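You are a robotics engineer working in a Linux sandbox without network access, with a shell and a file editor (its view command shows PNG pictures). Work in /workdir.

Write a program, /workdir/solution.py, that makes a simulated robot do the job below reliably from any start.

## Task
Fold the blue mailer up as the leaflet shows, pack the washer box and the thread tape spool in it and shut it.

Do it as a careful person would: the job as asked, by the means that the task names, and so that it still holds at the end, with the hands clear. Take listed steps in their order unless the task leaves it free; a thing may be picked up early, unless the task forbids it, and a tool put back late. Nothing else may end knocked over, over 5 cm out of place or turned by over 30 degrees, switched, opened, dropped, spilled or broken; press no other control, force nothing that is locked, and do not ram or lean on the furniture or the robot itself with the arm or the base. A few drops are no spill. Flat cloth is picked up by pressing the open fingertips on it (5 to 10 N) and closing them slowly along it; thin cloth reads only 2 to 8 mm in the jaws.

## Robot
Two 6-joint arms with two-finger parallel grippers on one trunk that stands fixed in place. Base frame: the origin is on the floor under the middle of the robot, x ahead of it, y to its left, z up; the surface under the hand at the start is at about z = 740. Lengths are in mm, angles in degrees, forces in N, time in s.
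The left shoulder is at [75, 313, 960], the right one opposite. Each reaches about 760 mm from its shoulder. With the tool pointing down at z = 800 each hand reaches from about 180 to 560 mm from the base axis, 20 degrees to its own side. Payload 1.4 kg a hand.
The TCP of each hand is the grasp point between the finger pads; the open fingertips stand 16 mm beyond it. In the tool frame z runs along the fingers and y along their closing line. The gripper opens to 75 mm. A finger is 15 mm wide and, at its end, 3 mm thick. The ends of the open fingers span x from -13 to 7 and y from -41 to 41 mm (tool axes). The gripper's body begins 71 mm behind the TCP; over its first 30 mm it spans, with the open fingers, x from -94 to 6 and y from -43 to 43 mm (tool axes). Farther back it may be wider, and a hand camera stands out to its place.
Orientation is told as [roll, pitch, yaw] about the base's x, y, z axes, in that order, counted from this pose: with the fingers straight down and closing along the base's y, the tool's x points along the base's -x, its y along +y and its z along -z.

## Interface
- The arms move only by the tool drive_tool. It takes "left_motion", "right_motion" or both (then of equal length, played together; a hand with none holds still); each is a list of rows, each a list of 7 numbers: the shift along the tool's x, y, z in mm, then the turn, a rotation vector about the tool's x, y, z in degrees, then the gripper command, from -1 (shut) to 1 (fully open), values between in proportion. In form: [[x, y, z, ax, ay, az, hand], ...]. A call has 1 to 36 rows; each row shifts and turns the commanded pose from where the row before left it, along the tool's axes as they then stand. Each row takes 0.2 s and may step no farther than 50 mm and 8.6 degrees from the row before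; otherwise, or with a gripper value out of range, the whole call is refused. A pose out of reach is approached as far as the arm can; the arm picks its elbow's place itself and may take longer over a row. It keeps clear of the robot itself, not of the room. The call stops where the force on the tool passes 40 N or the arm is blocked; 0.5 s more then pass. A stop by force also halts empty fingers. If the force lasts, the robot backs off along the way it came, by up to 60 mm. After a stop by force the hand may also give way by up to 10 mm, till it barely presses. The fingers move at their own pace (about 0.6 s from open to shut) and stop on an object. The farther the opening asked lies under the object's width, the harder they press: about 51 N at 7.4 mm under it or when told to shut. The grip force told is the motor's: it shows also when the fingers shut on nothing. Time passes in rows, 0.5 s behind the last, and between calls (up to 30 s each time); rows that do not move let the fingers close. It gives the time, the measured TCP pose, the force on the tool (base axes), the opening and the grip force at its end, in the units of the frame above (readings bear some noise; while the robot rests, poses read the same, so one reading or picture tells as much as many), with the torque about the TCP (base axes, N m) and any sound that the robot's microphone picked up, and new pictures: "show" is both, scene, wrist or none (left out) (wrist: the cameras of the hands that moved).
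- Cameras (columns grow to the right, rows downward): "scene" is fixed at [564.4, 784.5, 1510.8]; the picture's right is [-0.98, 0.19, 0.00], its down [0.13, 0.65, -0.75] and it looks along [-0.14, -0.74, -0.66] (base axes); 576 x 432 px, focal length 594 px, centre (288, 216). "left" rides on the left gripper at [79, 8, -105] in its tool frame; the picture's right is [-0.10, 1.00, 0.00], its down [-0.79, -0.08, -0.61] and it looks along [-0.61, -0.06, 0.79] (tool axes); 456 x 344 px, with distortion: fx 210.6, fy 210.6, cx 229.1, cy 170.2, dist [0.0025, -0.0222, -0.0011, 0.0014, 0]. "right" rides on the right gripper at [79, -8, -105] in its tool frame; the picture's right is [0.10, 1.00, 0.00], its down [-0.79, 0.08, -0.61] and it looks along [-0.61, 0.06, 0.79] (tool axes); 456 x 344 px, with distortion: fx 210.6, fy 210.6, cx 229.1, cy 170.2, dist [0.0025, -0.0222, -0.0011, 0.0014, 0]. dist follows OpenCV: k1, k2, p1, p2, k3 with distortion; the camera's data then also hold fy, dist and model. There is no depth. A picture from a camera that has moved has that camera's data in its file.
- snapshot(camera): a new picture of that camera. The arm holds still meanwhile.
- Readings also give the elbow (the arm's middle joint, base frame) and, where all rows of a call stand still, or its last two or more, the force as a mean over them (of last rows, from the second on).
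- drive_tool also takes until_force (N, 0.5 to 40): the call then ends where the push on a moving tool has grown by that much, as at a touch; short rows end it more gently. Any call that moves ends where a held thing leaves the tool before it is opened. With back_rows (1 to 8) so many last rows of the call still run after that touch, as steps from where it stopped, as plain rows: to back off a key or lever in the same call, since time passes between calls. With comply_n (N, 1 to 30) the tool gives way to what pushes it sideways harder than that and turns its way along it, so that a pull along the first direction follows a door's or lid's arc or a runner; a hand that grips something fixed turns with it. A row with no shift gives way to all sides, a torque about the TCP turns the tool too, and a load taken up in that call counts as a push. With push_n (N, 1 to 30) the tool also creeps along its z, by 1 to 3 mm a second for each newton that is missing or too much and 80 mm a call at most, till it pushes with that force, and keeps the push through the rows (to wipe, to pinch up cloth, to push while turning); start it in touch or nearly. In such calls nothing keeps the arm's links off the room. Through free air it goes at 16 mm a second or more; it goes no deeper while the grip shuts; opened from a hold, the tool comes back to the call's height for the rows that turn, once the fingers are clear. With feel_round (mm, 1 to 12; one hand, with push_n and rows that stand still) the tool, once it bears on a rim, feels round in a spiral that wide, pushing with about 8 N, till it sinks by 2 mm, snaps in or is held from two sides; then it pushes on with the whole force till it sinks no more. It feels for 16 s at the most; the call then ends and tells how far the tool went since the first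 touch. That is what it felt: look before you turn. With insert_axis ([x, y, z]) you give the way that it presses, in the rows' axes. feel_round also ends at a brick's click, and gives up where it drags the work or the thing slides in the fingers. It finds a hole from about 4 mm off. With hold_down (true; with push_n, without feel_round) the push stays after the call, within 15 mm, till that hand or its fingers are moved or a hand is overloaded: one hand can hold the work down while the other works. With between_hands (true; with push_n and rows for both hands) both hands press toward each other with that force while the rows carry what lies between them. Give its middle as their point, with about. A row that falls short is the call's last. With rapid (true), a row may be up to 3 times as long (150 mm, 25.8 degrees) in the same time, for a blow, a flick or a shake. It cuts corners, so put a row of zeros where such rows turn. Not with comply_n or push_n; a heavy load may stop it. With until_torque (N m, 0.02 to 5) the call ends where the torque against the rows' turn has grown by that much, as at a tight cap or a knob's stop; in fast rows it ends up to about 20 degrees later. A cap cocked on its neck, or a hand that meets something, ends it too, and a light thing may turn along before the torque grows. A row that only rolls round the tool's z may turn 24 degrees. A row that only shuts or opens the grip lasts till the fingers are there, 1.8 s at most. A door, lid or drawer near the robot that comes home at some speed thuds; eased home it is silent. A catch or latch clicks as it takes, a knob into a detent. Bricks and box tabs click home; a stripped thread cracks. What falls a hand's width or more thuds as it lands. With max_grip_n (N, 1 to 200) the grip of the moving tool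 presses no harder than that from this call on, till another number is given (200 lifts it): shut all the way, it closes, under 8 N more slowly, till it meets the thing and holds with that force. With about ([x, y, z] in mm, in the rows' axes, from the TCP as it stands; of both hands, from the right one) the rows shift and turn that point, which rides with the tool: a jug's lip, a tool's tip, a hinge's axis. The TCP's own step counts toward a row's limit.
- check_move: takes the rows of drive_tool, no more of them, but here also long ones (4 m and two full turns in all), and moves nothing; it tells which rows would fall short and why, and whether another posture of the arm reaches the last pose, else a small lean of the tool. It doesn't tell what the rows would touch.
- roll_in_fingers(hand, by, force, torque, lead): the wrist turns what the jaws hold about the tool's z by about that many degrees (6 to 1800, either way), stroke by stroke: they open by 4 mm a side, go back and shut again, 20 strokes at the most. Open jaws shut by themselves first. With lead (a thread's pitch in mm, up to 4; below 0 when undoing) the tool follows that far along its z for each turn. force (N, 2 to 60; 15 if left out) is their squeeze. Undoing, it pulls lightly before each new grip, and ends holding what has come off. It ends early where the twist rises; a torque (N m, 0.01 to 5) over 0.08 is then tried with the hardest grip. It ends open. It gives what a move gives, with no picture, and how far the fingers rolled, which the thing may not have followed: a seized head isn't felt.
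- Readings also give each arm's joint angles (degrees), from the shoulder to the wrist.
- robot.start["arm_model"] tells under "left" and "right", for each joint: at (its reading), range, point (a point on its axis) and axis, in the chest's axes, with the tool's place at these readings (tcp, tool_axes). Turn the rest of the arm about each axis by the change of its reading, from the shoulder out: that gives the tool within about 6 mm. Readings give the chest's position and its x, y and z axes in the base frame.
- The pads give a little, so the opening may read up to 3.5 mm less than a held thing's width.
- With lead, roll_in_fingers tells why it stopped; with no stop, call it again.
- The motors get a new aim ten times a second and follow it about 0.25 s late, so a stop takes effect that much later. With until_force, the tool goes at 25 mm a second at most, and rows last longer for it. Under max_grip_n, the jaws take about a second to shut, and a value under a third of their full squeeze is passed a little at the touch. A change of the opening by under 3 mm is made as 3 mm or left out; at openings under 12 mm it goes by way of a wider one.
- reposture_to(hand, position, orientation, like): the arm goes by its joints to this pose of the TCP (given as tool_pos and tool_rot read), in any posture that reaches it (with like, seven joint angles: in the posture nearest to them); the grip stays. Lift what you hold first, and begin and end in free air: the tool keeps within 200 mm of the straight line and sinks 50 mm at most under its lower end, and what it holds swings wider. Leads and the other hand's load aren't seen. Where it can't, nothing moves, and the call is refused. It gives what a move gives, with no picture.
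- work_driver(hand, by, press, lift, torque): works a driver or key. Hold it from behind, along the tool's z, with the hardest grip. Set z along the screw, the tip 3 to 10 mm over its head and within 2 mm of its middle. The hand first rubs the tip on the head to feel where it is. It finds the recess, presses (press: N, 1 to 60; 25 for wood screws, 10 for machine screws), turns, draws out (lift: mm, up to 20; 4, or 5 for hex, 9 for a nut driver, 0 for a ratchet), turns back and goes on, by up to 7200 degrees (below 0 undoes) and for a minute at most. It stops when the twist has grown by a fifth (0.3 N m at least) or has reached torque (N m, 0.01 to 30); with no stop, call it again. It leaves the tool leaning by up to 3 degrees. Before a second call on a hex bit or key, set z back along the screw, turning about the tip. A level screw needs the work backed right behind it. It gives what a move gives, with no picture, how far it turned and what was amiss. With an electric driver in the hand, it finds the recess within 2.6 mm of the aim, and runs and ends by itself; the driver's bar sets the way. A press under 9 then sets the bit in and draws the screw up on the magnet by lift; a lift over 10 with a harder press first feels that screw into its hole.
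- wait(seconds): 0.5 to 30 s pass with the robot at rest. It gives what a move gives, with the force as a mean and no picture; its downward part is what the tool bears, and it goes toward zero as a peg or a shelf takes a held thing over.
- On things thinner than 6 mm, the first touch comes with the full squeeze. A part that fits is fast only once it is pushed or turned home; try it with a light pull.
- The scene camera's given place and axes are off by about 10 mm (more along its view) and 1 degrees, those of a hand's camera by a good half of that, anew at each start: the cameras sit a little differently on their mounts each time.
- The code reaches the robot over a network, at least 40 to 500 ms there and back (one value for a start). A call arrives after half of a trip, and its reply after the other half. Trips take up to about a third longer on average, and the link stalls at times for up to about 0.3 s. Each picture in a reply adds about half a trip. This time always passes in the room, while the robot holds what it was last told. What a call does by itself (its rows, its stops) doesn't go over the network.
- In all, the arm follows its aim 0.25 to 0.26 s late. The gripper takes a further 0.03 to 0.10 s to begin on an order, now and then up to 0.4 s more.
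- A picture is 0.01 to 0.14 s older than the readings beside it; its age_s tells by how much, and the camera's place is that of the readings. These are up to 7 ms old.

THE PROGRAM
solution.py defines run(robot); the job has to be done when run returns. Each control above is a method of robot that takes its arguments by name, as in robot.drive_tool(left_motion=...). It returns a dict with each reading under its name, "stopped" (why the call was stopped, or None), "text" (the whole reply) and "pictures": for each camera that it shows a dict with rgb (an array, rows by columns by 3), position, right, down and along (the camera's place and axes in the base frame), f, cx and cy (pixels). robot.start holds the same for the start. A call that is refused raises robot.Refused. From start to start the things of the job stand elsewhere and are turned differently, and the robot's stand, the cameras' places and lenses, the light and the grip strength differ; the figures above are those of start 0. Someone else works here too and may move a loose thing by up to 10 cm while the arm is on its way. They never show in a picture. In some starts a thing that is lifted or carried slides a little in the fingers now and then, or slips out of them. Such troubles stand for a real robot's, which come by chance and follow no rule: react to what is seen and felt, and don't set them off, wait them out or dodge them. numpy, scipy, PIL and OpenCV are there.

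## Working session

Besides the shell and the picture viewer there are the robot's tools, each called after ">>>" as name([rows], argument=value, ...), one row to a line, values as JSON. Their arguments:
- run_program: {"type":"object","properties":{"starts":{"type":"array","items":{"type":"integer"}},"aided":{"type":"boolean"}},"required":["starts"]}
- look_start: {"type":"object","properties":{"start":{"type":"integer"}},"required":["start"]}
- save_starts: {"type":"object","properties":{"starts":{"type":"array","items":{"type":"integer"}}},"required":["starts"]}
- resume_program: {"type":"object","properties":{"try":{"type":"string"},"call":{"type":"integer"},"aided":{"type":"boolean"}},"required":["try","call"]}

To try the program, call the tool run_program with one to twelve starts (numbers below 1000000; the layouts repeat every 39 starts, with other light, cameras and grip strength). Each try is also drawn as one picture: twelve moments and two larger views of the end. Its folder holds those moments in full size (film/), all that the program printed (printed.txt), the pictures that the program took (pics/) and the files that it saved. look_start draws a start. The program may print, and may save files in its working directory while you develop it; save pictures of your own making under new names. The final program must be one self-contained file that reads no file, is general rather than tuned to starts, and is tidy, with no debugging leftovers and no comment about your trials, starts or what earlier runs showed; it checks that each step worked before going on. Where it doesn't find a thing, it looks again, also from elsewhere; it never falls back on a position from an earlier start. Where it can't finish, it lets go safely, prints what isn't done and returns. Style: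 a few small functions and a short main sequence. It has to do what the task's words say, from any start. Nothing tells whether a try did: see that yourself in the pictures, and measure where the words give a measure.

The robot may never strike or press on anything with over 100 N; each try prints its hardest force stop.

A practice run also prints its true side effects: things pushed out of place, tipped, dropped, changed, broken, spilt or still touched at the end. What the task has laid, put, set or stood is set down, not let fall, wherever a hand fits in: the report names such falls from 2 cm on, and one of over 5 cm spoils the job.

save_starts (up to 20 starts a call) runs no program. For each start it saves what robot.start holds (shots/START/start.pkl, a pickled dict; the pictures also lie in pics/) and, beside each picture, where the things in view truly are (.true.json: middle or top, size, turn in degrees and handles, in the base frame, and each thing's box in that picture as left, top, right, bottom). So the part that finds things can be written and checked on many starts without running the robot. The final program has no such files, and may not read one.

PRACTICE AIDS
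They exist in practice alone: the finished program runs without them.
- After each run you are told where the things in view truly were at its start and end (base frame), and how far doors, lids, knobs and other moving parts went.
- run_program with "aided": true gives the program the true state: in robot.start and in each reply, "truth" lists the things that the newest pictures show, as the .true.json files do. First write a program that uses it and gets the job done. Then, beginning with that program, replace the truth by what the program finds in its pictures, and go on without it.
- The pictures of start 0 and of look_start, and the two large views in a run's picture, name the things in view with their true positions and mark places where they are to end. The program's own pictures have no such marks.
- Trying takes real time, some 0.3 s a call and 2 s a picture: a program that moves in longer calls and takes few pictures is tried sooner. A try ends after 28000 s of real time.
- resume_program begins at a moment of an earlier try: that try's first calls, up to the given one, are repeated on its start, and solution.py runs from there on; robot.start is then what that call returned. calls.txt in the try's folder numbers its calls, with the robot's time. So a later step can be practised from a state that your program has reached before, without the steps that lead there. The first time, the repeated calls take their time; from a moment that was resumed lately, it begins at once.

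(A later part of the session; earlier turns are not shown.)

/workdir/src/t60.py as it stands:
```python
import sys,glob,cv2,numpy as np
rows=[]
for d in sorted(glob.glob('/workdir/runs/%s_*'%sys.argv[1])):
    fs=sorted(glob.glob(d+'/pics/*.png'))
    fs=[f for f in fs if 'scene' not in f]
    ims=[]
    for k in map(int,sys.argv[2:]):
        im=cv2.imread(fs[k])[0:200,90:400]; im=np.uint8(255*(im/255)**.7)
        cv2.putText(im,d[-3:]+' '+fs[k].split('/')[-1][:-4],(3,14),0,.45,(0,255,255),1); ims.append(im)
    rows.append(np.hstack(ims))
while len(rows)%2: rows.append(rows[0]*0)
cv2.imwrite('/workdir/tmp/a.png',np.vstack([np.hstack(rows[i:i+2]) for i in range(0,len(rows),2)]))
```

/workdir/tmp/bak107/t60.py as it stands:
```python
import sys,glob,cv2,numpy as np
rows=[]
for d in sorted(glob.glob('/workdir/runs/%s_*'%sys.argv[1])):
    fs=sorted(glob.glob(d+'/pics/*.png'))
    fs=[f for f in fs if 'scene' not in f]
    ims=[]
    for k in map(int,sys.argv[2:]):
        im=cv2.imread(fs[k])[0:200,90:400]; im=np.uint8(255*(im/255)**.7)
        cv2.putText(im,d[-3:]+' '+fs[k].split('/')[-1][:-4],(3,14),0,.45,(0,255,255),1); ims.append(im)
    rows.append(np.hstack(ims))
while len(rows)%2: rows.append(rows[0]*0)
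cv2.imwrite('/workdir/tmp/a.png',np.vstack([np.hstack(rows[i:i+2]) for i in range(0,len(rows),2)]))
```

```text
truly, at the start (base frame, mm): blue mailer middle [306.0, -292.0, 741.0], turned -122.0 degrees; washer box middle [435.0, 47.0, 749.0], turned 131.0 degrees; blue mailer inside top [309.0, -294.0, 743.0], turned -122.0 degrees; thread tape spool middle [553.0, 10.0, 748.0], turned 69.0 degrees; blue mailer right back ear middle [317.0, -427.0, 741.0], turned to 0.0 degrees (shut 90.0, open 0.0); blue mailer right outer wall middle [243.0, -391.0, 741.0], turned to -0.0 degrees (shut 90.0, open 0.0); blue mailer back wall middle [376.0, -336.0, 741.0], turned to -0.0 degrees (shut 90.0, open 0.0); blue mailer right lid wing middle [394.0, -462.0, 741.0], turned to 0.0 degrees (shut 90.0, open 0.0); blue mailer right wall top middle [226.0, -419.0, 741.0], turned to 0.0 degrees (shut 90.0, open 0.0); blue mailer right inner wall middle [209.0, -446.0, 741.0], turned to 0.0 degrees (shut 90.0, open 0.0); blue mailer lid middle [445.0, -379.0, 741.0], turned to -0.0 degrees (shut 90.0, open 0.0); blue mailer right front ear middle [179.0, -341.0, 741.0], turned to -0.0 degrees (shut 90.0, open 0.0); blue mailer front wall middle [235.0, -248.0, 741.0], turned to 0.0 degrees (shut 90.0, open 0.0); blue mailer tuck flap middle [511.0, -420.0, 741.0], turned to -0.0 degrees (shut 90.0, open 0.0); blue mailer left back ear middle [432.0, -243.0, 741.0], turned to 0.0 degrees (shut 90.0, open 0.0); blue mailer left lid wing middle [498.0, -296.0, 741.0], turned to 0.0 degrees (shut 90.0, open 0.0)
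truly, at the end (base frame, mm): blue mailer left wall top middle [387.0, 73.0, 799.0], turned to 92.3 degrees (shut 90.0, open 0.0); blue mailer right wall top middle [366.0, -96.0, 799.0], turned to 92.8 degrees (shut 90.0, open 0.0); blue mailer left outer wall middle [387.0, 77.0, 771.0], turned to 89.5 degrees (shut 90.0, open 0.0); blue mailer left inner wall middle [386.0, 70.0, 771.0], turned to 87.0 degrees (shut 90.0, open 0.0); blue mailer left lid wing middle [386.0, 63.0, 776.0], turned to 95.3 degrees (shut 90.0, open 0.0); blue mailer right outer wall middle [366.0, -99.0, 771.0], turned to 89.5 degrees (shut 90.0, open 0.0); blue mailer right inner wall middle [367.0, -92.0, 771.0], turned to 86.5 degrees (shut 90.0, open 0.0); blue mailer right lid wing middle [368.0, -86.0, 776.0], turned to 94.8 degrees (shut 90.0, open 0.0); blue mailer lid middle [377.0, -11.0, 797.0], turned to 91.4 degrees (shut 90.0, open 0.0); blue mailer front wall middle [322.0, -5.0, 770.0], turned to 89.3 degrees (shut 90.0, open 0.0); blue mailer back wall middle [430.0, -17.0, 771.0], turned to 91.1 degrees (shut 90.0, open 0.0)
truly, parts that move: blue mailer right back ear turns from 90 (shut) to 0 (open) degrees: 0 at the start, -3.8 to 155.5 on the way, 89.5 at the end; blue mailer right outer wall turns from 90 (shut) to 0 (open) degrees: -0 at the start, -0 to 90.4 on the way, 89.5 at the end; blue mailer back wall turns from 90 (shut) to 0 (open) degrees: -0 at the start, -0 to 137.4 on the way, 91.1 at the end; blue mailer right lid wing turns from 90 (shut) to 0 (open) degrees: 0 at the start, -0.6 to 160.8 on the way, 94.8 at the end; blue mailer right wall top turns from 90 (shut) to 0 (open) degrees: 0 at the start, -0.1 to 98.4 on the way, 92.8 at the end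; blue mailer right inner wall turns from 90 (shut) to 0 (open) degrees: 0 at the start, 0 to 99.5 on the way, 86.5 at the end; blue mailer lid turns from 90 (shut) to 0 (open) degrees: -0 at the start, -1.5 to 91.4 on the way, 91.4 at the end; blue mailer right front ear turns from 90 (shut) to 0 (open) degrees: -0 at the start, -4.6 to 151.1 on the way, 89.5 at the end
The mailer is folded, packed and shut.

start 347: the program ran to its end; ended at 669 s after 238 calls; force stops 0; side effects: none; picture: runs/107_start347/film.png
truly, at the start (base frame, mm): blue mailer middle [297.0, -203.0, 741.0], turned -148.0 degrees; washer box middle [425.0, 130.0, 749.0], turned 151.0 degrees; blue mailer inside top [299.0, -206.0, 743.0], turned -148.0 degrees; thread tape spool middle [554.0, 86.0, 748.0], turned 65.0 degrees; blue mailer back wall middle [340.0, -274.0, 741.0], turned to -0.0 degrees (shut 90.0, open 0.0); blue mailer left back ear middle [432.0, -215.0, 741.0], turned to 0.0 degrees (shut 90.0, open 0.0); blue mailer left outer wall middle [397.0, -141.0, 741.0], turned to -0.0 degrees (shut 90.0, open 0.0); blue mailer front wall middle [253.0, -132.0, 741.0], turned to 0.0 degrees (shut 90.0, open 0.0); blue mailer right back ear middle [247.0, -329.0, 741.0], turned to 0.0 degrees (shut 90.0, open 0.0); blue mailer lid middle [383.0, -343.0, 741.0], turned to -0.0 degrees (shut 90.0, open 0.0); blue mailer right outer wall middle [197.0, -264.0, 741.0], turned to -0.0 degrees (shut 90.0, open 0.0); blue mailer left wall top middle [424.0, -124.0, 741.0], turned to 0.0 degrees (shut 90.0, open 0.0); blue mailer left lid wing middle [467.0, -292.0, 741.0], turned to 0.0 degrees (shut 90.0, open 0.0); blue mailer left front ear middle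 [346.0, -76.0, 741.0], turned to -0.0 degrees (shut 90.0, open 0.0); blue mailer right wall top middle [169.0, -281.0, 741.0], turned to 0.0 degrees (shut 90.0, open 0.0); blue mailer right lid wing middle [300.0, -395.0, 741.0], turned to 0.0 degrees (shut 90.0, open 0.0)
truly, at the end (base frame, mm): blue mailer right wall top middle [357.0, -75.0, 799.0], turned to 92.7 degrees (shut 90.0, open 0.0); blue mailer left wall top middle [367.0, 95.0, 799.0], turned to 92.3 degrees (shut 90.0, open 0.0); blue mailer right outer wall middle [357.0, -78.0, 771.0], turned to 89.5 degrees (shut 90.0, open 0.0); blue mailer left outer wall middle [367.0, 98.0, 771.0], turned to 89.5 degrees (shut 90.0, open 0.0); blue mailer right inner wall middle [357.0, -71.0, 771.0], turned to 86.6 degrees (shut 90.0, open 0.0); blue mailer right lid wing middle [358.0, -65.0, 776.0], turned to 94.7 degrees (shut 90.0, open 0.0); blue mailer left inner wall middle [367.0, 91.0, 771.0], turned to 87.0 degrees (shut 90.0, open 0.0); blue mailer left lid wing middle [367.0, 85.0, 776.0], turned to 94.2 degrees (shut 90.0, open 0.0); blue mailer lid middle [362.0, 10.0, 797.0], turned to 91.3 degrees (shut 90.0, open 0.0); blue mailer front wall middle [308.0, 13.0, 770.0], turned to 89.2 degrees (shut 90.0, open 0.0); blue mailer back wall middle [415.0, 7.0, 771.0], turned to 91.2 degrees (shut 90.0, open 0.0); leaflet middle [621.0, -418.0, 873.0], turned -125.0 degrees; yellow dish towel middle [727.0, -8.0, 769.0], its own corners [[770.0, -126.0, 746.0], [733.0, -24.0, 741.0], [706.0, 81.0, 741.0], [792.0, 14.0, 741.0]], 16% lying open
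truly, parts that move: blue mailer back wall turns from 90 (shut) to 0 (open) degrees: -0 at the start, -0 to 137.5 on the way, 91.2 at the end; blue mailer left back ear turns from 90 (shut) to 0 (open) degrees: 0 at the start, -1.2 to 150.3 on the way, 89.5 at the end; blue mailer left outer wall turns from 90 (shut) to 0 (open) degrees: -0 at the start, -0 to 90.4 on the way, 89.5 at the end; blue mailer front wall turns from 90 (shut) to 0 (open) degrees: 0 at the start, 0 to 138.5 on the way, 89.2 at the end; blue mailer right back ear turns from 90 (shut) to 0 (open) degrees: 0 at the start, -3.9 to 152.3 on the way, 89.5 at the end; blue mailer lid turns from 90 (shut) to 0 (open) degrees: -0 at the start, -1.7 to 91.3 on the way, 91.3 at the end; blue mailer right outer wall turns from 90 (shut) to 0 (open) degrees: -0 at the start, -0 to 90.4 on the way, 89.5 at the end; blue mailer left wall top turns from 90 (shut) to 0 (open) degrees: 0 at the start, -0.2 to 94.3 on the way, 92.3 at the end
The mailer is folded, packed and shut.

start 348: the program ran to its end; ended at 645 s after 229 calls; force stops 0; side effects: none; picture: runs/107_start348/film.png
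truly, at the start (base frame, mm): blue mailer middle [421.0, -81.0, 741.0], turned -70.0 degrees; washer box middle [493.0, 200.0, 749.0], turned 89.0 degrees; blue mailer inside top [425.0, -80.0, 743.0], turned -70.0 degrees; thread tape spool middle [637.0, 143.0, 748.0], turned 47.0 degrees; blue mailer right front ear middle [382.0, -211.0, 741.0], turned to -0.0 degrees (shut 90.0, open 0.0); blue mailer front wall middle [344.0, -109.0, 741.0], turned to 0.0 degrees (shut 90.0, open 0.0); blue mailer right outer wall middle [461.0, -191.0, 741.0], turned to -0.0 degrees (shut 90.0, open 0.0); blue mailer right wall top middle [472.0, -222.0, 741.0], turned to 0.0 degrees (shut 90.0, open 0.0); blue mailer right inner wall middle [483.0, -252.0, 741.0], turned to 0.0 degrees (shut 90.0, open 0.0); blue mailer left front ear middle [308.0, -7.0, 741.0], turned to -0.0 degrees (shut 90.0, open 0.0); blue mailer right back ear middle [535.0, -155.0, 741.0], turned to 0.0 degrees (shut 90.0, open 0.0); blue mailer back wall middle [499.0, -52.0, 741.0], turned to -0.0 degrees (shut 90.0, open 0.0); blue mailer left outer wall middle [381.0, 30.0, 741.0], turned to -0.0 degrees (shut 90.0, open 0.0); blue mailer left wall top middle [370.0, 60.0, 741.0], turned to 0.0 degrees (shut 90.0, open 0.0); blue mailer left back ear middle [461.0, 49.0, 741.0], turned to 0.0 degrees (shut 90.0, open 0.0); blue mailer right lid wing middle [610.0, -117.0, 741.0], turned to 0.0 degrees (shut 90.0, open 0.0)
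truly, at the end (base frame, mm): blue mailer left wall top middle [375.0, 89.0, 799.0], turned to 92.5 degrees (shut 90.0, open 0.0); blue mailer right wall top middle [356.0, -80.0, 799.0], turned to 92.8 degrees (shut 90.0, open 0.0); blue mailer left outer wall middle [375.0, 93.0, 771.0], turned to 89.5 degrees (shut 90.0, open 0.0); blue mailer right outer wall middle [356.0, -83.0, 771.0], turned to 89.5 degrees (shut 90.0, open 0.0); blue mailer left lid wing middle [375.0, 81.0, 776.0], turned to 91.3 degrees (shut 90.0, open 0.0); blue mailer left inner wall middle [375.0, 86.0, 771.0], turned to 86.8 degrees (shut 90.0, open 0.0); blue mailer right inner wall middle [357.0, -76.0, 771.0], turned to 86.5 degrees (shut 90.0, open 0.0); blue mailer right lid wing middle [358.0, -70.0, 776.0], turned to 94.9 degrees (shut 90.0, open 0.0); blue mailer lid middle [366.0, 5.0, 797.0], turned to 91.4 degrees (shut 90.0, open 0.0); blue mailer front wall middle [312.0, 11.0, 770.0], turned to 89.3 degrees (shut 90.0, open 0.0); blue mailer back wall middle [419.0, -1.0, 771.0], turned to 91.2 degrees (shut 90.0, open 0.0); leaflet middle [706.0, -337.0, 873.0], turned -125.0 degrees
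truly, parts that move: blue mailer right front ear turns from 90 (shut) to 0 (open) degrees: -0 at the start, -4.8 to 152.8 on the way, 89.5 at the end; blue mailer front wall turns from 90 (shut) to 0 (open) degrees: 0 at the start, 0 to 138.2 on the way, 89.3 at the end; blue mailer right outer wall turns from 90 (shut) to 0 (open) degrees: -0 at the start, -1 to 90.4 on the way, 89.5 at the end; blue mailer right wall top turns from 90 (shut) to 0 (open) degrees: 0 at the start, -0.2 to 99.3 on the way, 92.8 at the end; blue mailer right inner wall turns from 90 (shut) to 0 (open) degrees: 0 at the start, 0 to 110.4 on the way, 86.5 at the end; blue mailer left front ear turns from 90 (shut) to 0 (open) degrees: -0 at the start, -4.8 to 149 on the way, 89.5 at the end; blue mailer right back ear turns from 90 (shut) to 0 (open) degrees: 0 at the start, -4.3 to 151.8 on the way, 89.5 at the end; blue mailer back wall turns from 90 (shut) to 0 (open) degrees: -0 at the start, -0 to 137.6 on the way, 91.2 at the end
The mailer is folded, packed and shut.

start 349: the program ran to its end; ended at 623 s after 231 calls; force stops 0; side effects: none; picture: runs/107_start349/film.png
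truly, at the start (base frame, mm): blue mailer middle [244.0, -131.0, 741.0], turned -135.0 degrees; washer box middle [383.0, 83.0, 749.0], turned 145.0 degrees; blue mailer inside top [247.0, -134.0, 743.0], turned -135.0 degrees; thread tape spool middle [488.0, 42.0, 748.0], turned 45.0 degrees; blue mailer back wall middle [303.0, -190.0, 741.0], turned to -0.0 degrees (shut 90.0, open 0.0); blue mailer lid middle [361.0, -248.0, 741.0], turned to -0.0 degrees (shut 90.0, open 0.0); blue mailer right lid wing middle [292.0, -317.0, 741.0], turned to 0.0 degrees (shut 90.0, open 0.0); blue mailer right back ear middle [225.0, -266.0, 741.0], turned to 0.0 degrees (shut 90.0, open 0.0); blue mailer left lid wing middle [430.0, -179.0, 741.0], turned to 0.0 degrees (shut 90.0, open 0.0); blue mailer tuck flap middle [415.0, -302.0, 741.0], turned to -0.0 degrees (shut 90.0, open 0.0); blue mailer left back ear middle [379.0, -112.0, 741.0], turned to 0.0 degrees (shut 90.0, open 0.0); blue mailer right outer wall middle [161.0, -214.0, 741.0], turned to -0.0 degrees (shut 90.0, open 0.0); blue mailer left outer wall middle [327.0, -48.0, 741.0], turned to -0.0 degrees (shut 90.0, open 0.0); blue mailer right wall top middle [138.0, -237.0, 741.0], turned to 0.0 degrees (shut 90.0, open 0.0); blue mailer left wall top middle [350.0, -25.0, 741.0], turned to 0.0 degrees (shut 90.0, open 0.0); blue mailer front wall middle [186.0, -73.0, 741.0], turned to 0.0 degrees (shut 90.0, open 0.0)
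truly, at the end (base frame, mm): blue mailer right wall top middle [387.0, -76.0, 799.0], turned to 92.8 degrees (shut 90.0, open 0.0); blue mailer left wall top middle [395.0, 94.0, 799.0], turned to 92.5 degrees (shut 90.0, open 0.0); blue mailer right outer wall middle [387.0, -80.0, 771.0], turned to 89.5 degrees (shut 90.0, open 0.0); blue mailer right inner wall middle [387.0, -72.0, 771.0], turned to 86.5 degrees (shut 90.0, open 0.0); blue mailer right lid wing middle [388.0, -66.0, 776.0], turned to 95.1 degrees (shut 90.0, open 0.0); blue mailer left outer wall middle [395.0, 97.0, 771.0], turned to 89.5 degrees (shut 90.0, open 0.0); blue mailer left inner wall middle [395.0, 90.0, 771.0], turned to 86.8 degrees (shut 90.0, open 0.0); blue mailer left lid wing middle [395.0, 84.0, 776.0], turned to 94.8 degrees (shut 90.0, open 0.0); blue mailer lid middle [391.0, 9.0, 797.0], turned to 91.3 degrees (shut 90.0, open 0.0); blue mailer front wall middle [337.0, 11.0, 770.0], turned to 89.2 degrees (shut 90.0, open 0.0); blue mailer back wall middle [444.0, 7.0, 771.0], turned to 91.2 degrees (shut 90.0, open 0.0); leaflet middle [554.0, -441.0, 873.0], turned -135.0 degrees; yellow dish towel middle [692.0, -43.0, 769.0], its own corners [[734.0, -161.0, 746.0], [697.0, -60.0, 741.0], [670.0, 46.0, 741.0], [757.0, -21.0, 741.0]], 16% lying open
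truly, parts that move: blue mailer back wall turns from 90 (shut) to 0 (open) degrees: -0 at the start, -0.1 to 137.2 on the way, 91.2 at the end; blue mailer lid turns from 90 (shut) to 0 (open) degrees: -0 at the start, -0.9 to 91.3 on the way, 91.3 at the end; blue mailer right lid wing turns from 90 (shut) to 0 (open) degrees: 0 at the start, -1.3 to 161.7 on the way, 95.1 at the end; blue mailer right back ear turns from 90 (shut) to 0 (open) degrees: 0 at the start, -3.6 to 157.5 on the way, 89.5 at the end; blue mailer left lid wing turns from 90 (shut) to 0 (open) degrees: 0 at the start, 0 to 161.1 on the way, 94.8 at the end; blue mailer tuck flap turns from 90 (shut) to 0 (open) degrees: -0 at the start, -1.2 to 125.3 on the way, 88.2 at the end; blue mailer left back ear turns from 90 (shut) to 0 (open) degrees: 0 at the start, -1.2 to 153.3 on the way, 89.5 at the end; blue mailer right outer wall turns from 90 (shut) to 0 (open) degrees: -0 at the start, -0.4 to 90.4 on the way, 89.5 at the end
The mailer is folded, packed and shut.

start 350: the program ran to its end; ended at 774 s after 240 calls; force stops 0; side effects: none; picture: runs/107_start350/film.png
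truly, at the start (base frame, mm): blue mailer middle [322.0, -199.0, 741.0], turned -130.0 degrees; washer box middle [488.0, 138.0, 749.0], turned 106.0 degrees; blue mailer inside top [325.0, -201.0, 743.0], turned -130.0 degrees; thread tape spool middle [595.0, 34.0, 748.0], turned 11.0 degrees; blue mailer back wall middle [386.0, -252.0, 741.0], turned to -0.0 degrees (shut 90.0, open 0.0); blue mailer lid middle [448.0, -304.0, 741.0], turned to -0.0 degrees (shut 90.0, open 0.0); blue mailer right back ear middle [314.0, -334.0, 741.0], turned to 0.0 degrees (shut 90.0, open 0.0); blue mailer right lid wing middle [385.0, -380.0, 741.0], turned to 0.0 degrees (shut 90.0, open 0.0); blue mailer right outer wall middle [246.0, -288.0, 741.0], turned to -0.0 degrees (shut 90.0, open 0.0); blue mailer left back ear middle [454.0, -168.0, 741.0], turned to 0.0 degrees (shut 90.0, open 0.0); blue mailer left lid wing middle [511.0, -230.0, 741.0], turned to 0.0 degrees (shut 90.0, open 0.0); blue mailer tuck flap middle [507.0, -355.0, 741.0], turned to -0.0 degrees (shut 90.0, open 0.0); blue mailer right wall top middle [225.0, -313.0, 741.0], turned to -0.0 degrees (shut 90.0, open 0.0); blue mailer left outer wall middle [398.0, -109.0, 741.0], turned to -0.0 degrees (shut 90.0, open 0.0); blue mailer front wall middle [259.0, -145.0, 741.0], turned to 0.0 degrees (shut 90.0, open 0.0); blue mailer right inner wall middle [205.0, -337.0, 741.0], turned to 0.0 degrees (shut 90.0, open 0.0)
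truly, at the end (base frame, mm): blue mailer left wall top middle [386.0, 90.0, 799.0], turned to 92.6 degrees (shut 90.0, open 0.0); blue mailer right wall top middle [365.0, -79.0, 799.0], turned to 92.8 degrees (shut 90.0, open 0.0); blue mailer left outer wall middle [386.0, 94.0, 771.0], turned to 89.5 degrees (shut 90.0, open 0.0); blue mailer left inner wall middle [385.0, 87.0, 771.0], turned to 86.7 degrees (shut 90.0, open 0.0); blue mailer left lid wing middle [385.0, 81.0, 776.0], turned to 93.8 degrees (shut 90.0, open 0.0); blue mailer right outer wall middle [365.0, -82.0, 771.0], turned to 89.5 degrees (shut 90.0, open 0.0); blue mailer right inner wall middle [366.0, -75.0, 771.0], turned to 86.5 degrees (shut 90.0, open 0.0); blue mailer right lid wing middle [367.0, -69.0, 776.0], turned to 94.9 degrees (shut 90.0, open 0.0); blue mailer lid middle [376.0, 6.0, 797.0], turned to 91.4 degrees (shut 90.0, open 0.0); blue mailer front wall middle [321.0, 12.0, 770.0], turned to 89.3 degrees (shut 90.0, open 0.0); blue mailer back wall middle [428.0, -1.0, 771.0], turned to 91.1 degrees (shut 90.0, open 0.0); leaflet middle [696.0, -432.0, 873.0], turned -150.0 degrees
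truly, parts that move: blue mailer back wall turns from 90 (shut) to 0 (open) degrees: -0 at the start, -0 to 137.4 on the way, 91.1 at the end; blue mailer lid turns from 90 (shut) to 0 (open) degrees: -0 at the start, -1.5 to 91.4 on the way, 91.4 at the end; blue mailer right back ear turns from 90 (shut) to 0 (open) degrees: 0 at the start, -3.7 to 154.6 on the way, 89.5 at the end; blue mailer right lid wing turns from 90 (shut) to 0 (open) degrees: 0 at the start, -1.3 to 160.8 on the way, 94.9 at the end; blue mailer right outer wall turns from 90 (shut) to 0 (open) degrees: -0 at the start, -0.2 to 90.4 on the way, 89.5 at the end; blue mailer left back ear turns from 90 (shut) to 0 (open) degrees: 0 at the start, -1.2 to 149.9 on the way, 89.5 at the end; blue mailer left lid wing turns from 90 (shut) to 0 (open) degrees: 0 at the start, -0.8 to 164.9 on the way, 93.8 at the end; blue mailer tuck flap turns from 90 (shut) to 0 (open) degrees: -0 at the start, -1.1 to 126 on the way, 88.1 at the end
The mailer is folded, packed and shut.

start 351: the program ran to its end; ended at 609 s after 228 calls; force stops 0; side effects: none; picture: runs/107_start351/film.png
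truly, at the start (base frame, mm): blue mailer middle [364.0, 16.0, 741.0], turned -137.0 degrees; washer box middle [567.0, 229.0, 749.0], turned -178.0 degrees; blue mailer inside top [366.0, 13.0, 743.0], turned -137.0 degrees; thread tape spool middle [633.0, 96.0, 748.0], turned 35.0 degrees; blue mailer left front ear middle [387.0, 149.0, 741.0], turned to -0.0 degrees (shut 90.0, open 0.0); blue mailer right outer wall middle [278.0, -65.0, 741.0], turned to -0.0 degrees (shut 90.0, open 0.0); blue mailer right wall top middle [254.0, -87.0, 741.0], turned to 0.0 degrees (shut 90.0, open 0.0); blue mailer right inner wall middle [231.0, -109.0, 741.0], turned to 0.0 degrees (shut 90.0, open 0.0); blue mailer right front ear middle [229.0, 1.0, 741.0], turned to -0.0 degrees (shut 90.0, open 0.0); blue mailer right back ear middle [340.0, -118.0, 741.0], turned to 0.0 degrees (shut 90.0, open 0.0); blue mailer front wall middle [307.0, 76.0, 741.0], turned to -0.0 degrees (shut 90.0, open 0.0); blue mailer left inner wall middle [496.0, 140.0, 741.0], turned to 0.0 degrees (shut 90.0, open 0.0); blue mailer left wall top middle [473.0, 118.0, 741.0], turned to 0.0 degrees (shut 90.0, open 0.0); blue mailer left outer wall middle [449.0, 96.0, 741.0], turned to -0.0 degrees (shut 90.0, open 0.0); blue mailer back wall middle [421.0, -45.0, 741.0], turned to -0.0 degrees (shut 90.0, open 0.0); blue mailer right lid wing middle [405.0, -172.0, 741.0], turned to 0.0 degrees (shut 90.0, open 0.0)
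truly, at the end (base frame, mm): blue mailer left wall top middle [408.0, 84.0, 799.0], turned to 92.5 degrees (shut 90.0, open 0.0); blue mailer right wall top middle [396.0, -86.0, 799.0], turned to 93.0 degrees (shut 90.0, open 0.0); blue mailer left outer wall middle [408.0, 87.0, 771.0], turned to 89.5 degrees (shut 90.0, open 0.0); blue mailer right outer wall middle [396.0, -90.0, 771.0], turned to 89.5 degrees (shut 90.0, open 0.0); blue mailer left inner wall middle [407.0, 80.0, 771.0], turned to 86.8 degrees (shut 90.0, open 0.0); blue mailer left lid wing middle [408.0, 74.0, 776.0], turned to 94.0 degrees (shut 90.0, open 0.0); blue mailer right inner wall middle [396.0, -83.0, 771.0], turned to 86.3 degrees (shut 90.0, open 0.0); blue mailer right lid wing middle [397.0, -77.0, 776.0], turned to 94.0 degrees (shut 90.0, open 0.0); blue mailer lid middle [402.0, -1.0, 797.0], turned to 91.4 degrees (shut 90.0, open 0.0); blue mailer front wall middle [348.0, 2.0, 770.0], turned to 89.3 degrees (shut 90.0, open 0.0); blue mailer back wall middle [455.0, -5.0, 771.0], turned to 91.2 degrees (shut 90.0, open 0.0); leaflet middle [708.0, -299.0, 873.0], turned -130.0 degrees
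truly, parts that move: blue mailer left front ear turns from 90 (shut) to 0 (open) degrees: -0 at the start, -3.9 to 145.4 on the way, 89.5 at the end; blue mailer right outer wall turns from 90 (shut) to 0 (open) degrees: -0 at the start, -0.2 to 90.4 on the way, 89.5 at the end; blue mailer right wall top turns from 90 (shut) to 0 (open) degrees: 0 at the start, 0 to 99 on the way, 93 at the end; blue mailer right inner wall turns from 90 (shut) to 0 (open) degrees: 0 at the start, 0 to 103.2 on the way, 86.3 at the end; blue mailer right front ear turns from 90 (shut) to 0 (open) degrees: -0 at the start, -3.9 to 151.8 on the way, 89.5 at the end; blue mailer right back ear turns from 90 (shut) to 0 (open) degrees: 0 at the start, -3.7 to 151.6 on the way, 89.5 at the end; blue mailer front wall turns from 90 (shut) to 0 (open) degrees: -0 at the start, -0 to 137.6 on the way, 89.3 at the end; blue mailer left inner wall turns from 90 (shut) to 0 (open) degrees: 0 at the start, 0 to 110.9 on the way, 86.8 at the end
The mailer is folded, packed and shut.
```

```bash
cd /workdir; python3 src/t60.py 107 -14 -13; cat runs/107_start340/printed.txt; ls runs/107_start340/film
```

```text
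The mailer is folded, packed and shut.
00_0s.png
01_26s.png
02_52s.png
03_99s.png
04_126s.png
05_166s.png
06_219s.png
07_290s.png
08_372s.png
09_468s.png
10_581s.png
11_692s.png
```

View /workdir/tmp/a.png

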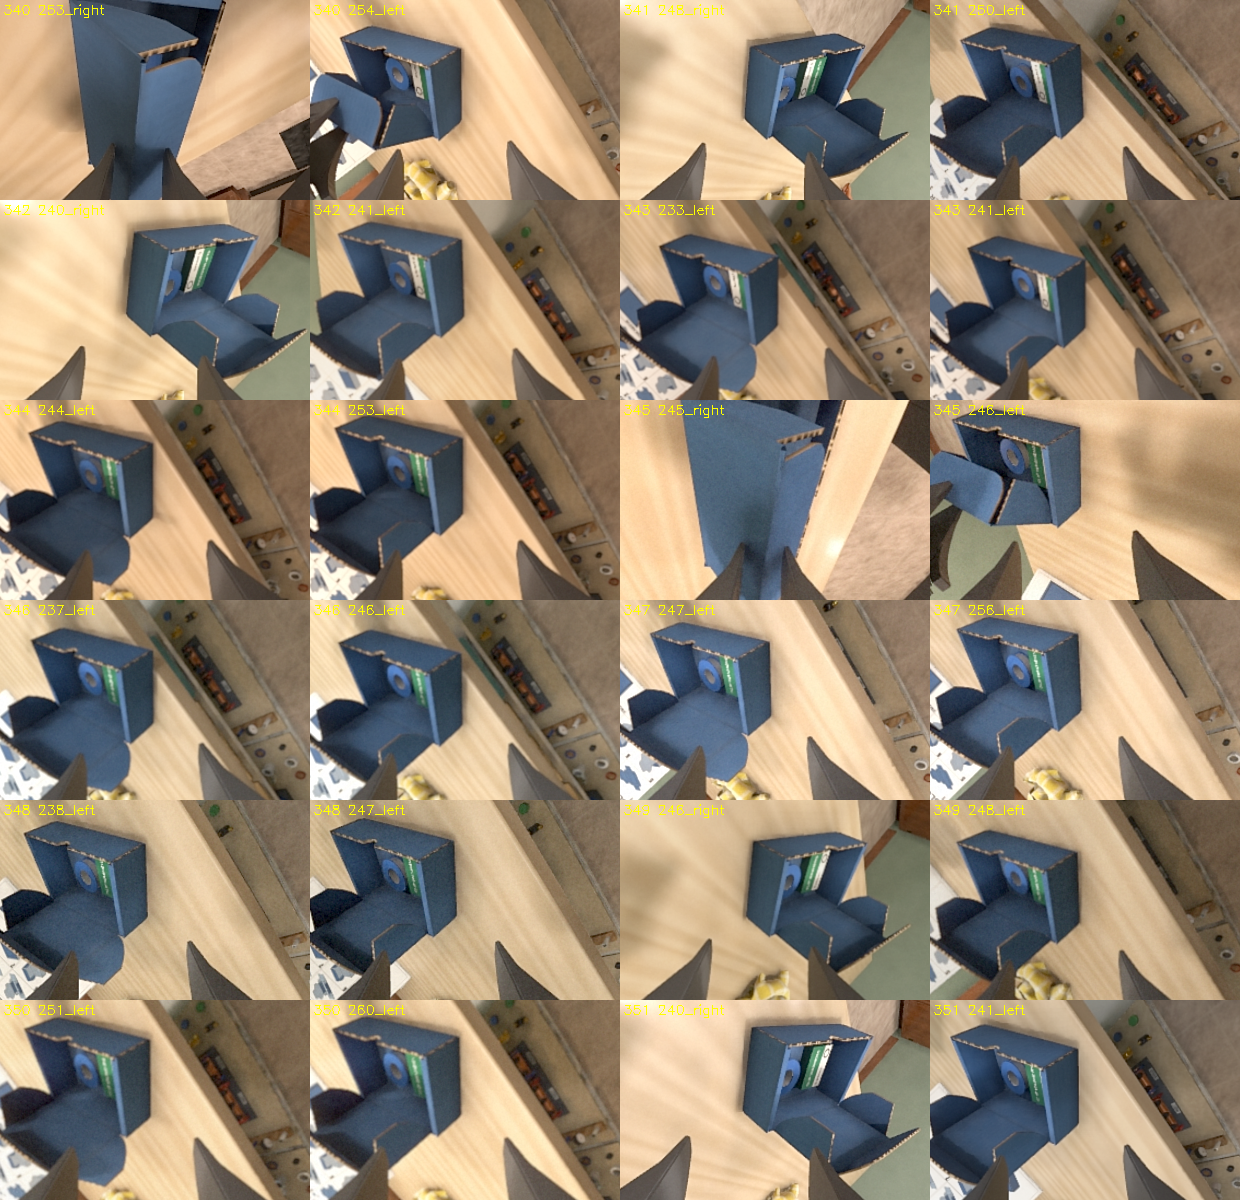

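>>> run_program(starts=[352,353,354,355,356,357,358,359,360,361,362,363])

```text
start 352: the program ran to its end; ended at 692 s after 230 calls; force stops 0; side effects: none; picture: runs/108_start352/film.png
truly, at the start (base frame, mm): blue mailer middle [354.0, -14.0, 741.0], turned -127.0 degrees; washer box middle [596.0, 192.0, 749.0], turned 37.0 degrees; blue mailer inside top [357.0, -17.0, 743.0], turned -127.0 degrees; thread tape spool middle [620.0, 75.0, 748.0], turned 23.0 degrees; blue mailer right outer wall middle [283.0, -108.0, 741.0], turned to -0.0 degrees (shut 90.0, open 0.0); blue mailer right front ear middle [224.0, -51.0, 741.0], turned to -0.0 degrees (shut 90.0, open 0.0); blue mailer right wall top middle [264.0, -134.0, 741.0], turned to 0.0 degrees (shut 90.0, open 0.0); blue mailer right inner wall middle [245.0, -159.0, 741.0], turned to 0.0 degrees (shut 90.0, open 0.0); blue mailer front wall middle [288.0, 36.0, 741.0], turned to -0.0 degrees (shut 90.0, open 0.0); blue mailer right back ear middle [354.0, -150.0, 741.0], turned to 0.0 degrees (shut 90.0, open 0.0); blue mailer back wall middle [421.0, -64.0, 741.0], turned to -0.0 degrees (shut 90.0, open 0.0); blue mailer right lid wing middle [427.0, -192.0, 741.0], turned to 0.0 degrees (shut 90.0, open 0.0); blue mailer left front ear middle [355.0, 122.0, 741.0], turned to -0.0 degrees (shut 90.0, open 0.0); blue mailer left outer wall middle [425.0, 80.0, 741.0], turned to -0.0 degrees (shut 90.0, open 0.0); blue mailer lid middle [485.0, -113.0, 741.0], turned to -0.0 degrees (shut 90.0, open 0.0); blue mailer left back ear middle [485.0, 23.0, 741.0], turned to 0.0 degrees (shut 90.0, open 0.0)
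truly, at the end (base frame, mm): blue mailer right wall top middle [396.0, -83.0, 799.0], turned to 92.9 degrees (shut 90.0, open 0.0); blue mailer left wall top middle [401.0, 87.0, 799.0], turned to 91.9 degrees (shut 90.0, open 0.0); blue mailer right outer wall middle [395.0, -87.0, 771.0], turned to 89.5 degrees (shut 90.0, open 0.0); blue mailer left outer wall middle [401.0, 90.0, 771.0], turned to 89.5 degrees (shut 90.0, open 0.0); blue mailer right inner wall middle [396.0, -80.0, 771.0], turned to 86.4 degrees (shut 90.0, open 0.0); blue mailer right lid wing middle [397.0, -73.0, 776.0], turned to 94.8 degrees (shut 90.0, open 0.0); blue mailer left inner wall middle [401.0, 83.0, 771.0], turned to 87.4 degrees (shut 90.0, open 0.0); blue mailer left lid wing middle [401.0, 77.0, 776.0], turned to 95.4 degrees (shut 90.0, open 0.0); blue mailer lid middle [399.0, 2.0, 797.0], turned to 91.3 degrees (shut 90.0, open 0.0); blue mailer front wall middle [344.0, 4.0, 770.0], turned to 89.2 degrees (shut 90.0, open 0.0); leaflet middle [726.0, -283.0, 873.0], turned -128.0 degrees
truly, parts that move: blue mailer right outer wall turns from 90 (shut) to 0 (open) degrees: -0 at the start, -0 to 90.4 on the way, 89.5 at the end; blue mailer right front ear turns from 90 (shut) to 0 (open) degrees: -0 at the start, -4.2 to 155.6 on the way, 89.5 at the end; blue mailer right wall top turns from 90 (shut) to 0 (open) degrees: 0 at the start, -0.2 to 99.2 on the way, 92.9 at the end; blue mailer right inner wall turns from 90 (shut) to 0 (open) degrees: 0 at the start, 0 to 110.5 on the way, 86.4 at the end; blue mailer front wall turns from 90 (shut) to 0 (open) degrees: -0 at the start, -0 to 137.8 on the way, 89.2 at the end; blue mailer right back ear turns from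 90 (shut) to 0 (open) degrees: 0 at the start, -3.8 to 153 on the way, 89.5 at the end; blue mailer back wall turns from 90 (shut) to 0 (open) degrees: -0 at the start, -0 to 137.5 on the way, 91.2 at the end; blue mailer right lid wing turns from 90 (shut) to 0 (open) degrees: 0 at the start, -1.4 to 160.7 on the way, 94.8 at the end
The mailer is folded, packed and shut.

start 353: the program ran to its end; ended at 638 s after 228 calls; force stops 0; side effects: none; picture: runs/108_start353/film.png
truly, at the start (base frame, mm): blue mailer middle [339.0, -33.0, 741.0], turned -106.0 degrees; washer box middle [510.0, 216.0, 749.0], turned -42.0 degrees; blue mailer inside top [343.0, -34.0, 743.0], turned -106.0 degrees; thread tape spool middle [591.0, 116.0, 748.0], turned 61.0 degrees; blue mailer left inner wall middle [389.0, 142.0, 741.0], turned to 0.0 degrees (shut 90.0, open 0.0); blue mailer left wall top middle [380.0, 111.0, 741.0], turned to 0.0 degrees (shut 90.0, open 0.0); blue mailer left outer wall middle [371.0, 80.0, 741.0], turned to -0.0 degrees (shut 90.0, open 0.0); blue mailer left front ear middle [290.0, 94.0, 741.0], turned to -0.0 degrees (shut 90.0, open 0.0); blue mailer right front ear middle [231.0, -115.0, 741.0], turned to -0.0 degrees (shut 90.0, open 0.0); blue mailer left back ear middle [448.0, 49.0, 741.0], turned to 0.0 degrees (shut 90.0, open 0.0); blue mailer right outer wall middle [308.0, -146.0, 741.0], turned to -0.0 degrees (shut 90.0, open 0.0); blue mailer front wall middle [260.0, -10.0, 741.0], turned to 0.0 degrees (shut 90.0, open 0.0); blue mailer right wall top middle [299.0, -177.0, 741.0], turned to 0.0 degrees (shut 90.0, open 0.0); blue mailer right inner wall middle [290.0, -208.0, 741.0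], turned to 0.0 degrees (shut 90.0, open 0.0); blue mailer right back ear middle [389.0, -160.0, 741.0], turned to 0.0 degrees (shut 90.0, open 0.0); blue mailer back wall middle [420.0, -56.0, 741.0], turned to -0.0 degrees (shut 90.0, open 0.0)
truly, at the end (base frame, mm): blue mailer left wall top middle [397.0, 145.0, 799.0], turned to 92.6 degrees (shut 90.0, open 0.0); blue mailer right wall top middle [409.0, -25.0, 799.0], turned to 92.9 degrees (shut 90.0, open 0.0); blue mailer left outer wall middle [397.0, 148.0, 771.0], turned to 89.5 degrees (shut 90.0, open 0.0); blue mailer right outer wall middle [409.0, -29.0, 771.0], turned to 89.5 degrees (shut 90.0, open 0.0); blue mailer left inner wall middle [397.0, 141.0, 771.0], turned to 86.7 degrees (shut 90.0, open 0.0); blue mailer left lid wing middle [399.0, 135.0, 776.0], turned to 94.4 degrees (shut 90.0, open 0.0); blue mailer right inner wall middle [409.0, -22.0, 771.0], turned to 86.4 degrees (shut 90.0, open 0.0); blue mailer lid middle [403.0, 60.0, 797.0], turned to 91.3 degrees (shut 90.0, open 0.0); blue mailer front wall middle [349.0, 56.0, 770.0], turned to 89.2 degrees (shut 90.0, open 0.0); blue mailer back wall middle [456.0, 63.0, 771.0], turned to 91.2 degrees (shut 90.0, open 0.0); leaflet middle [661.0, -290.0, 873.0], turned -139.0 degrees; yellow dish towel middle [762.0, 28.0, 769.0], its own corners [[805.0, -91.0, 746.0], [768.0, 11.0, 741.0], [741.0, 117.0, 741.0], [828.0, 49.0, 741.0]], 16% lying open
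truly, parts that move: blue mailer left inner wall turns from 90 (shut) to 0 (open) degrees: 0 at the start, 0 to 103.2 on the way, 86.7 at the end; blue mailer left wall top turns from 90 (shut) to 0 (open) degrees: 0 at the start, -0.1 to 94.2 on the way, 92.6 at the end; blue mailer left outer wall turns from 90 (shut) to 0 (open) degrees: -0 at the start, -0 to 90.5 on the way, 89.5 at the end; blue mailer left front ear turns from 90 (shut) to 0 (open) degrees: -0 at the start, -4 to 150.2 on the way, 89.5 at the end; blue mailer right front ear turns from 90 (shut) to 0 (open) degrees: -0 at the start, -4 to 153 on the way, 89.5 at the end; blue mailer left back ear turns from 90 (shut) to 0 (open) degrees: 0 at the start, -1.2 to 152.2 on the way, 89.5 at the end; blue mailer right outer wall turns from 90 (shut) to 0 (open) degrees: -0 at the start, -0.1 to 90.4 on the way, 89.5 at the end; blue mailer front wall turns from 90 (shut) to 0 (open) degrees: 0 at the start, 0 to 137.7 on the way, 89.2 at the end
The mailer is folded, packed and shut.

start 354: the program ran to its end; ended at 634 s after 225 calls; force stops 0; side effects: none; picture: runs/108_start354/film.png
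truly, at the start (base frame, mm): blue mailer middle [441.0, -101.0, 741.0], turned -108.0 degrees; washer box middle [575.0, 253.0, 749.0], turned -99.0 degrees; blue mailer inside top [445.0, -103.0, 743.0], turned -108.0 degrees; thread tape spool middle [660.0, 172.0, 748.0], turned 64.0 degrees; blue mailer right inner wall middle [383.0, -274.0, 741.0], turned to 0.0 degrees (shut 90.0, open 0.0); blue mailer right wall top middle [393.0, -243.0, 741.0], turned to 0.0 degrees (shut 90.0, open 0.0); blue mailer right outer wall middle [404.0, -213.0, 741.0], turned to -0.0 degrees (shut 90.0, open 0.0); blue mailer right back ear middle [484.0, -230.0, 741.0], turned to 0.0 degrees (shut 90.0, open 0.0); blue mailer right front ear middle [329.0, -178.0, 741.0], turned to -0.0 degrees (shut 90.0, open 0.0); blue mailer right lid wing middle [566.0, -247.0, 741.0], turned to 0.0 degrees (shut 90.0, open 0.0)
truly, at the end (base frame, mm): blue mailer right wall top middle [354.0, -88.0, 799.0], turned to 92.6 degrees (shut 90.0, open 0.0); blue mailer left wall top middle [367.0, 82.0, 799.0], turned to 92.1 degrees (shut 90.0, open 0.0); blue mailer right outer wall middle [354.0, -91.0, 771.0], turned to 89.5 degrees (shut 90.0, open 0.0); blue mailer right inner wall middle [354.0, -84.0, 771.0], turned to 86.7 degrees (shut 90.0, open 0.0); blue mailer left outer wall middle [367.0, 85.0, 771.0], turned to 89.5 degrees (shut 90.0, open 0.0); blue mailer right lid wing middle [355.0, -78.0, 776.0], turned to 96.3 degrees (shut 90.0, open 0.0); blue mailer left inner wall middle [366.0, 78.0, 771.0], turned to 87.2 degrees (shut 90.0, open 0.0); blue mailer left lid wing middle [367.0, 72.0, 776.0], turned to 93.3 degrees (shut 90.0, open 0.0); blue mailer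 lid middle [361.0, -3.0, 797.0], turned to 91.4 degrees (shut 90.0, open 0.0); blue mailer front wall middle [306.0, 1.0, 770.0], turned to 89.3 degrees (shut 90.0, open 0.0); blue mailer back wall middle [414.0, -7.0, 771.0], turned to 91.1 degrees (shut 90.0, open 0.0); leaflet middle [763.0, -300.0, 873.0], turned -134.0 degrees
truly, parts that move: blue mailer right inner wall turns from 90 (shut) to 0 (open) degrees: 0 at the start, 0 to 110.1 on the way, 86.7 at the end; blue mailer right wall top turns from 90 (shut) to 0 (open) degrees: 0 at the start, -0.2 to 99.3 on the way, 92.6 at the end; blue mailer right outer wall turns from 90 (shut) to 0 (open) degrees: -0 at the start, -0.1 to 90.4 on the way, 89.5 at the end; blue mailer right back ear turns from 90 (shut) to 0 (open) degrees: 0 at the start, -3.8 to 149.2 on the way, 89.5 at the end; blue mailer right front ear turns from 90 (shut) to 0 (open) degrees: -0 at the start, -4.9 to 153.6 on the way, 89.5 at the end; blue mailer right lid wing turns from 90 (shut) to 0 (open) degrees: 0 at the start, -0.9 to 163.3 on the way, 96.3 at the end; blue mailer front wall turns from 90 (shut) to 0 (open) degrees: 0 at the start, 0 to 138.3 on the way, 89.3 at the end; blue mailer back wall turns from 90 (shut) to 0 (open) degrees: -0 at the start, -0 to 137.2 on the way, 91.1 at the end
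The mailer is folded, packed and shut.

start 355: the program ran to its end; ended at 654 s after 247 calls; force stops 0; side effects: none; picture: runs/108_start355/film.png
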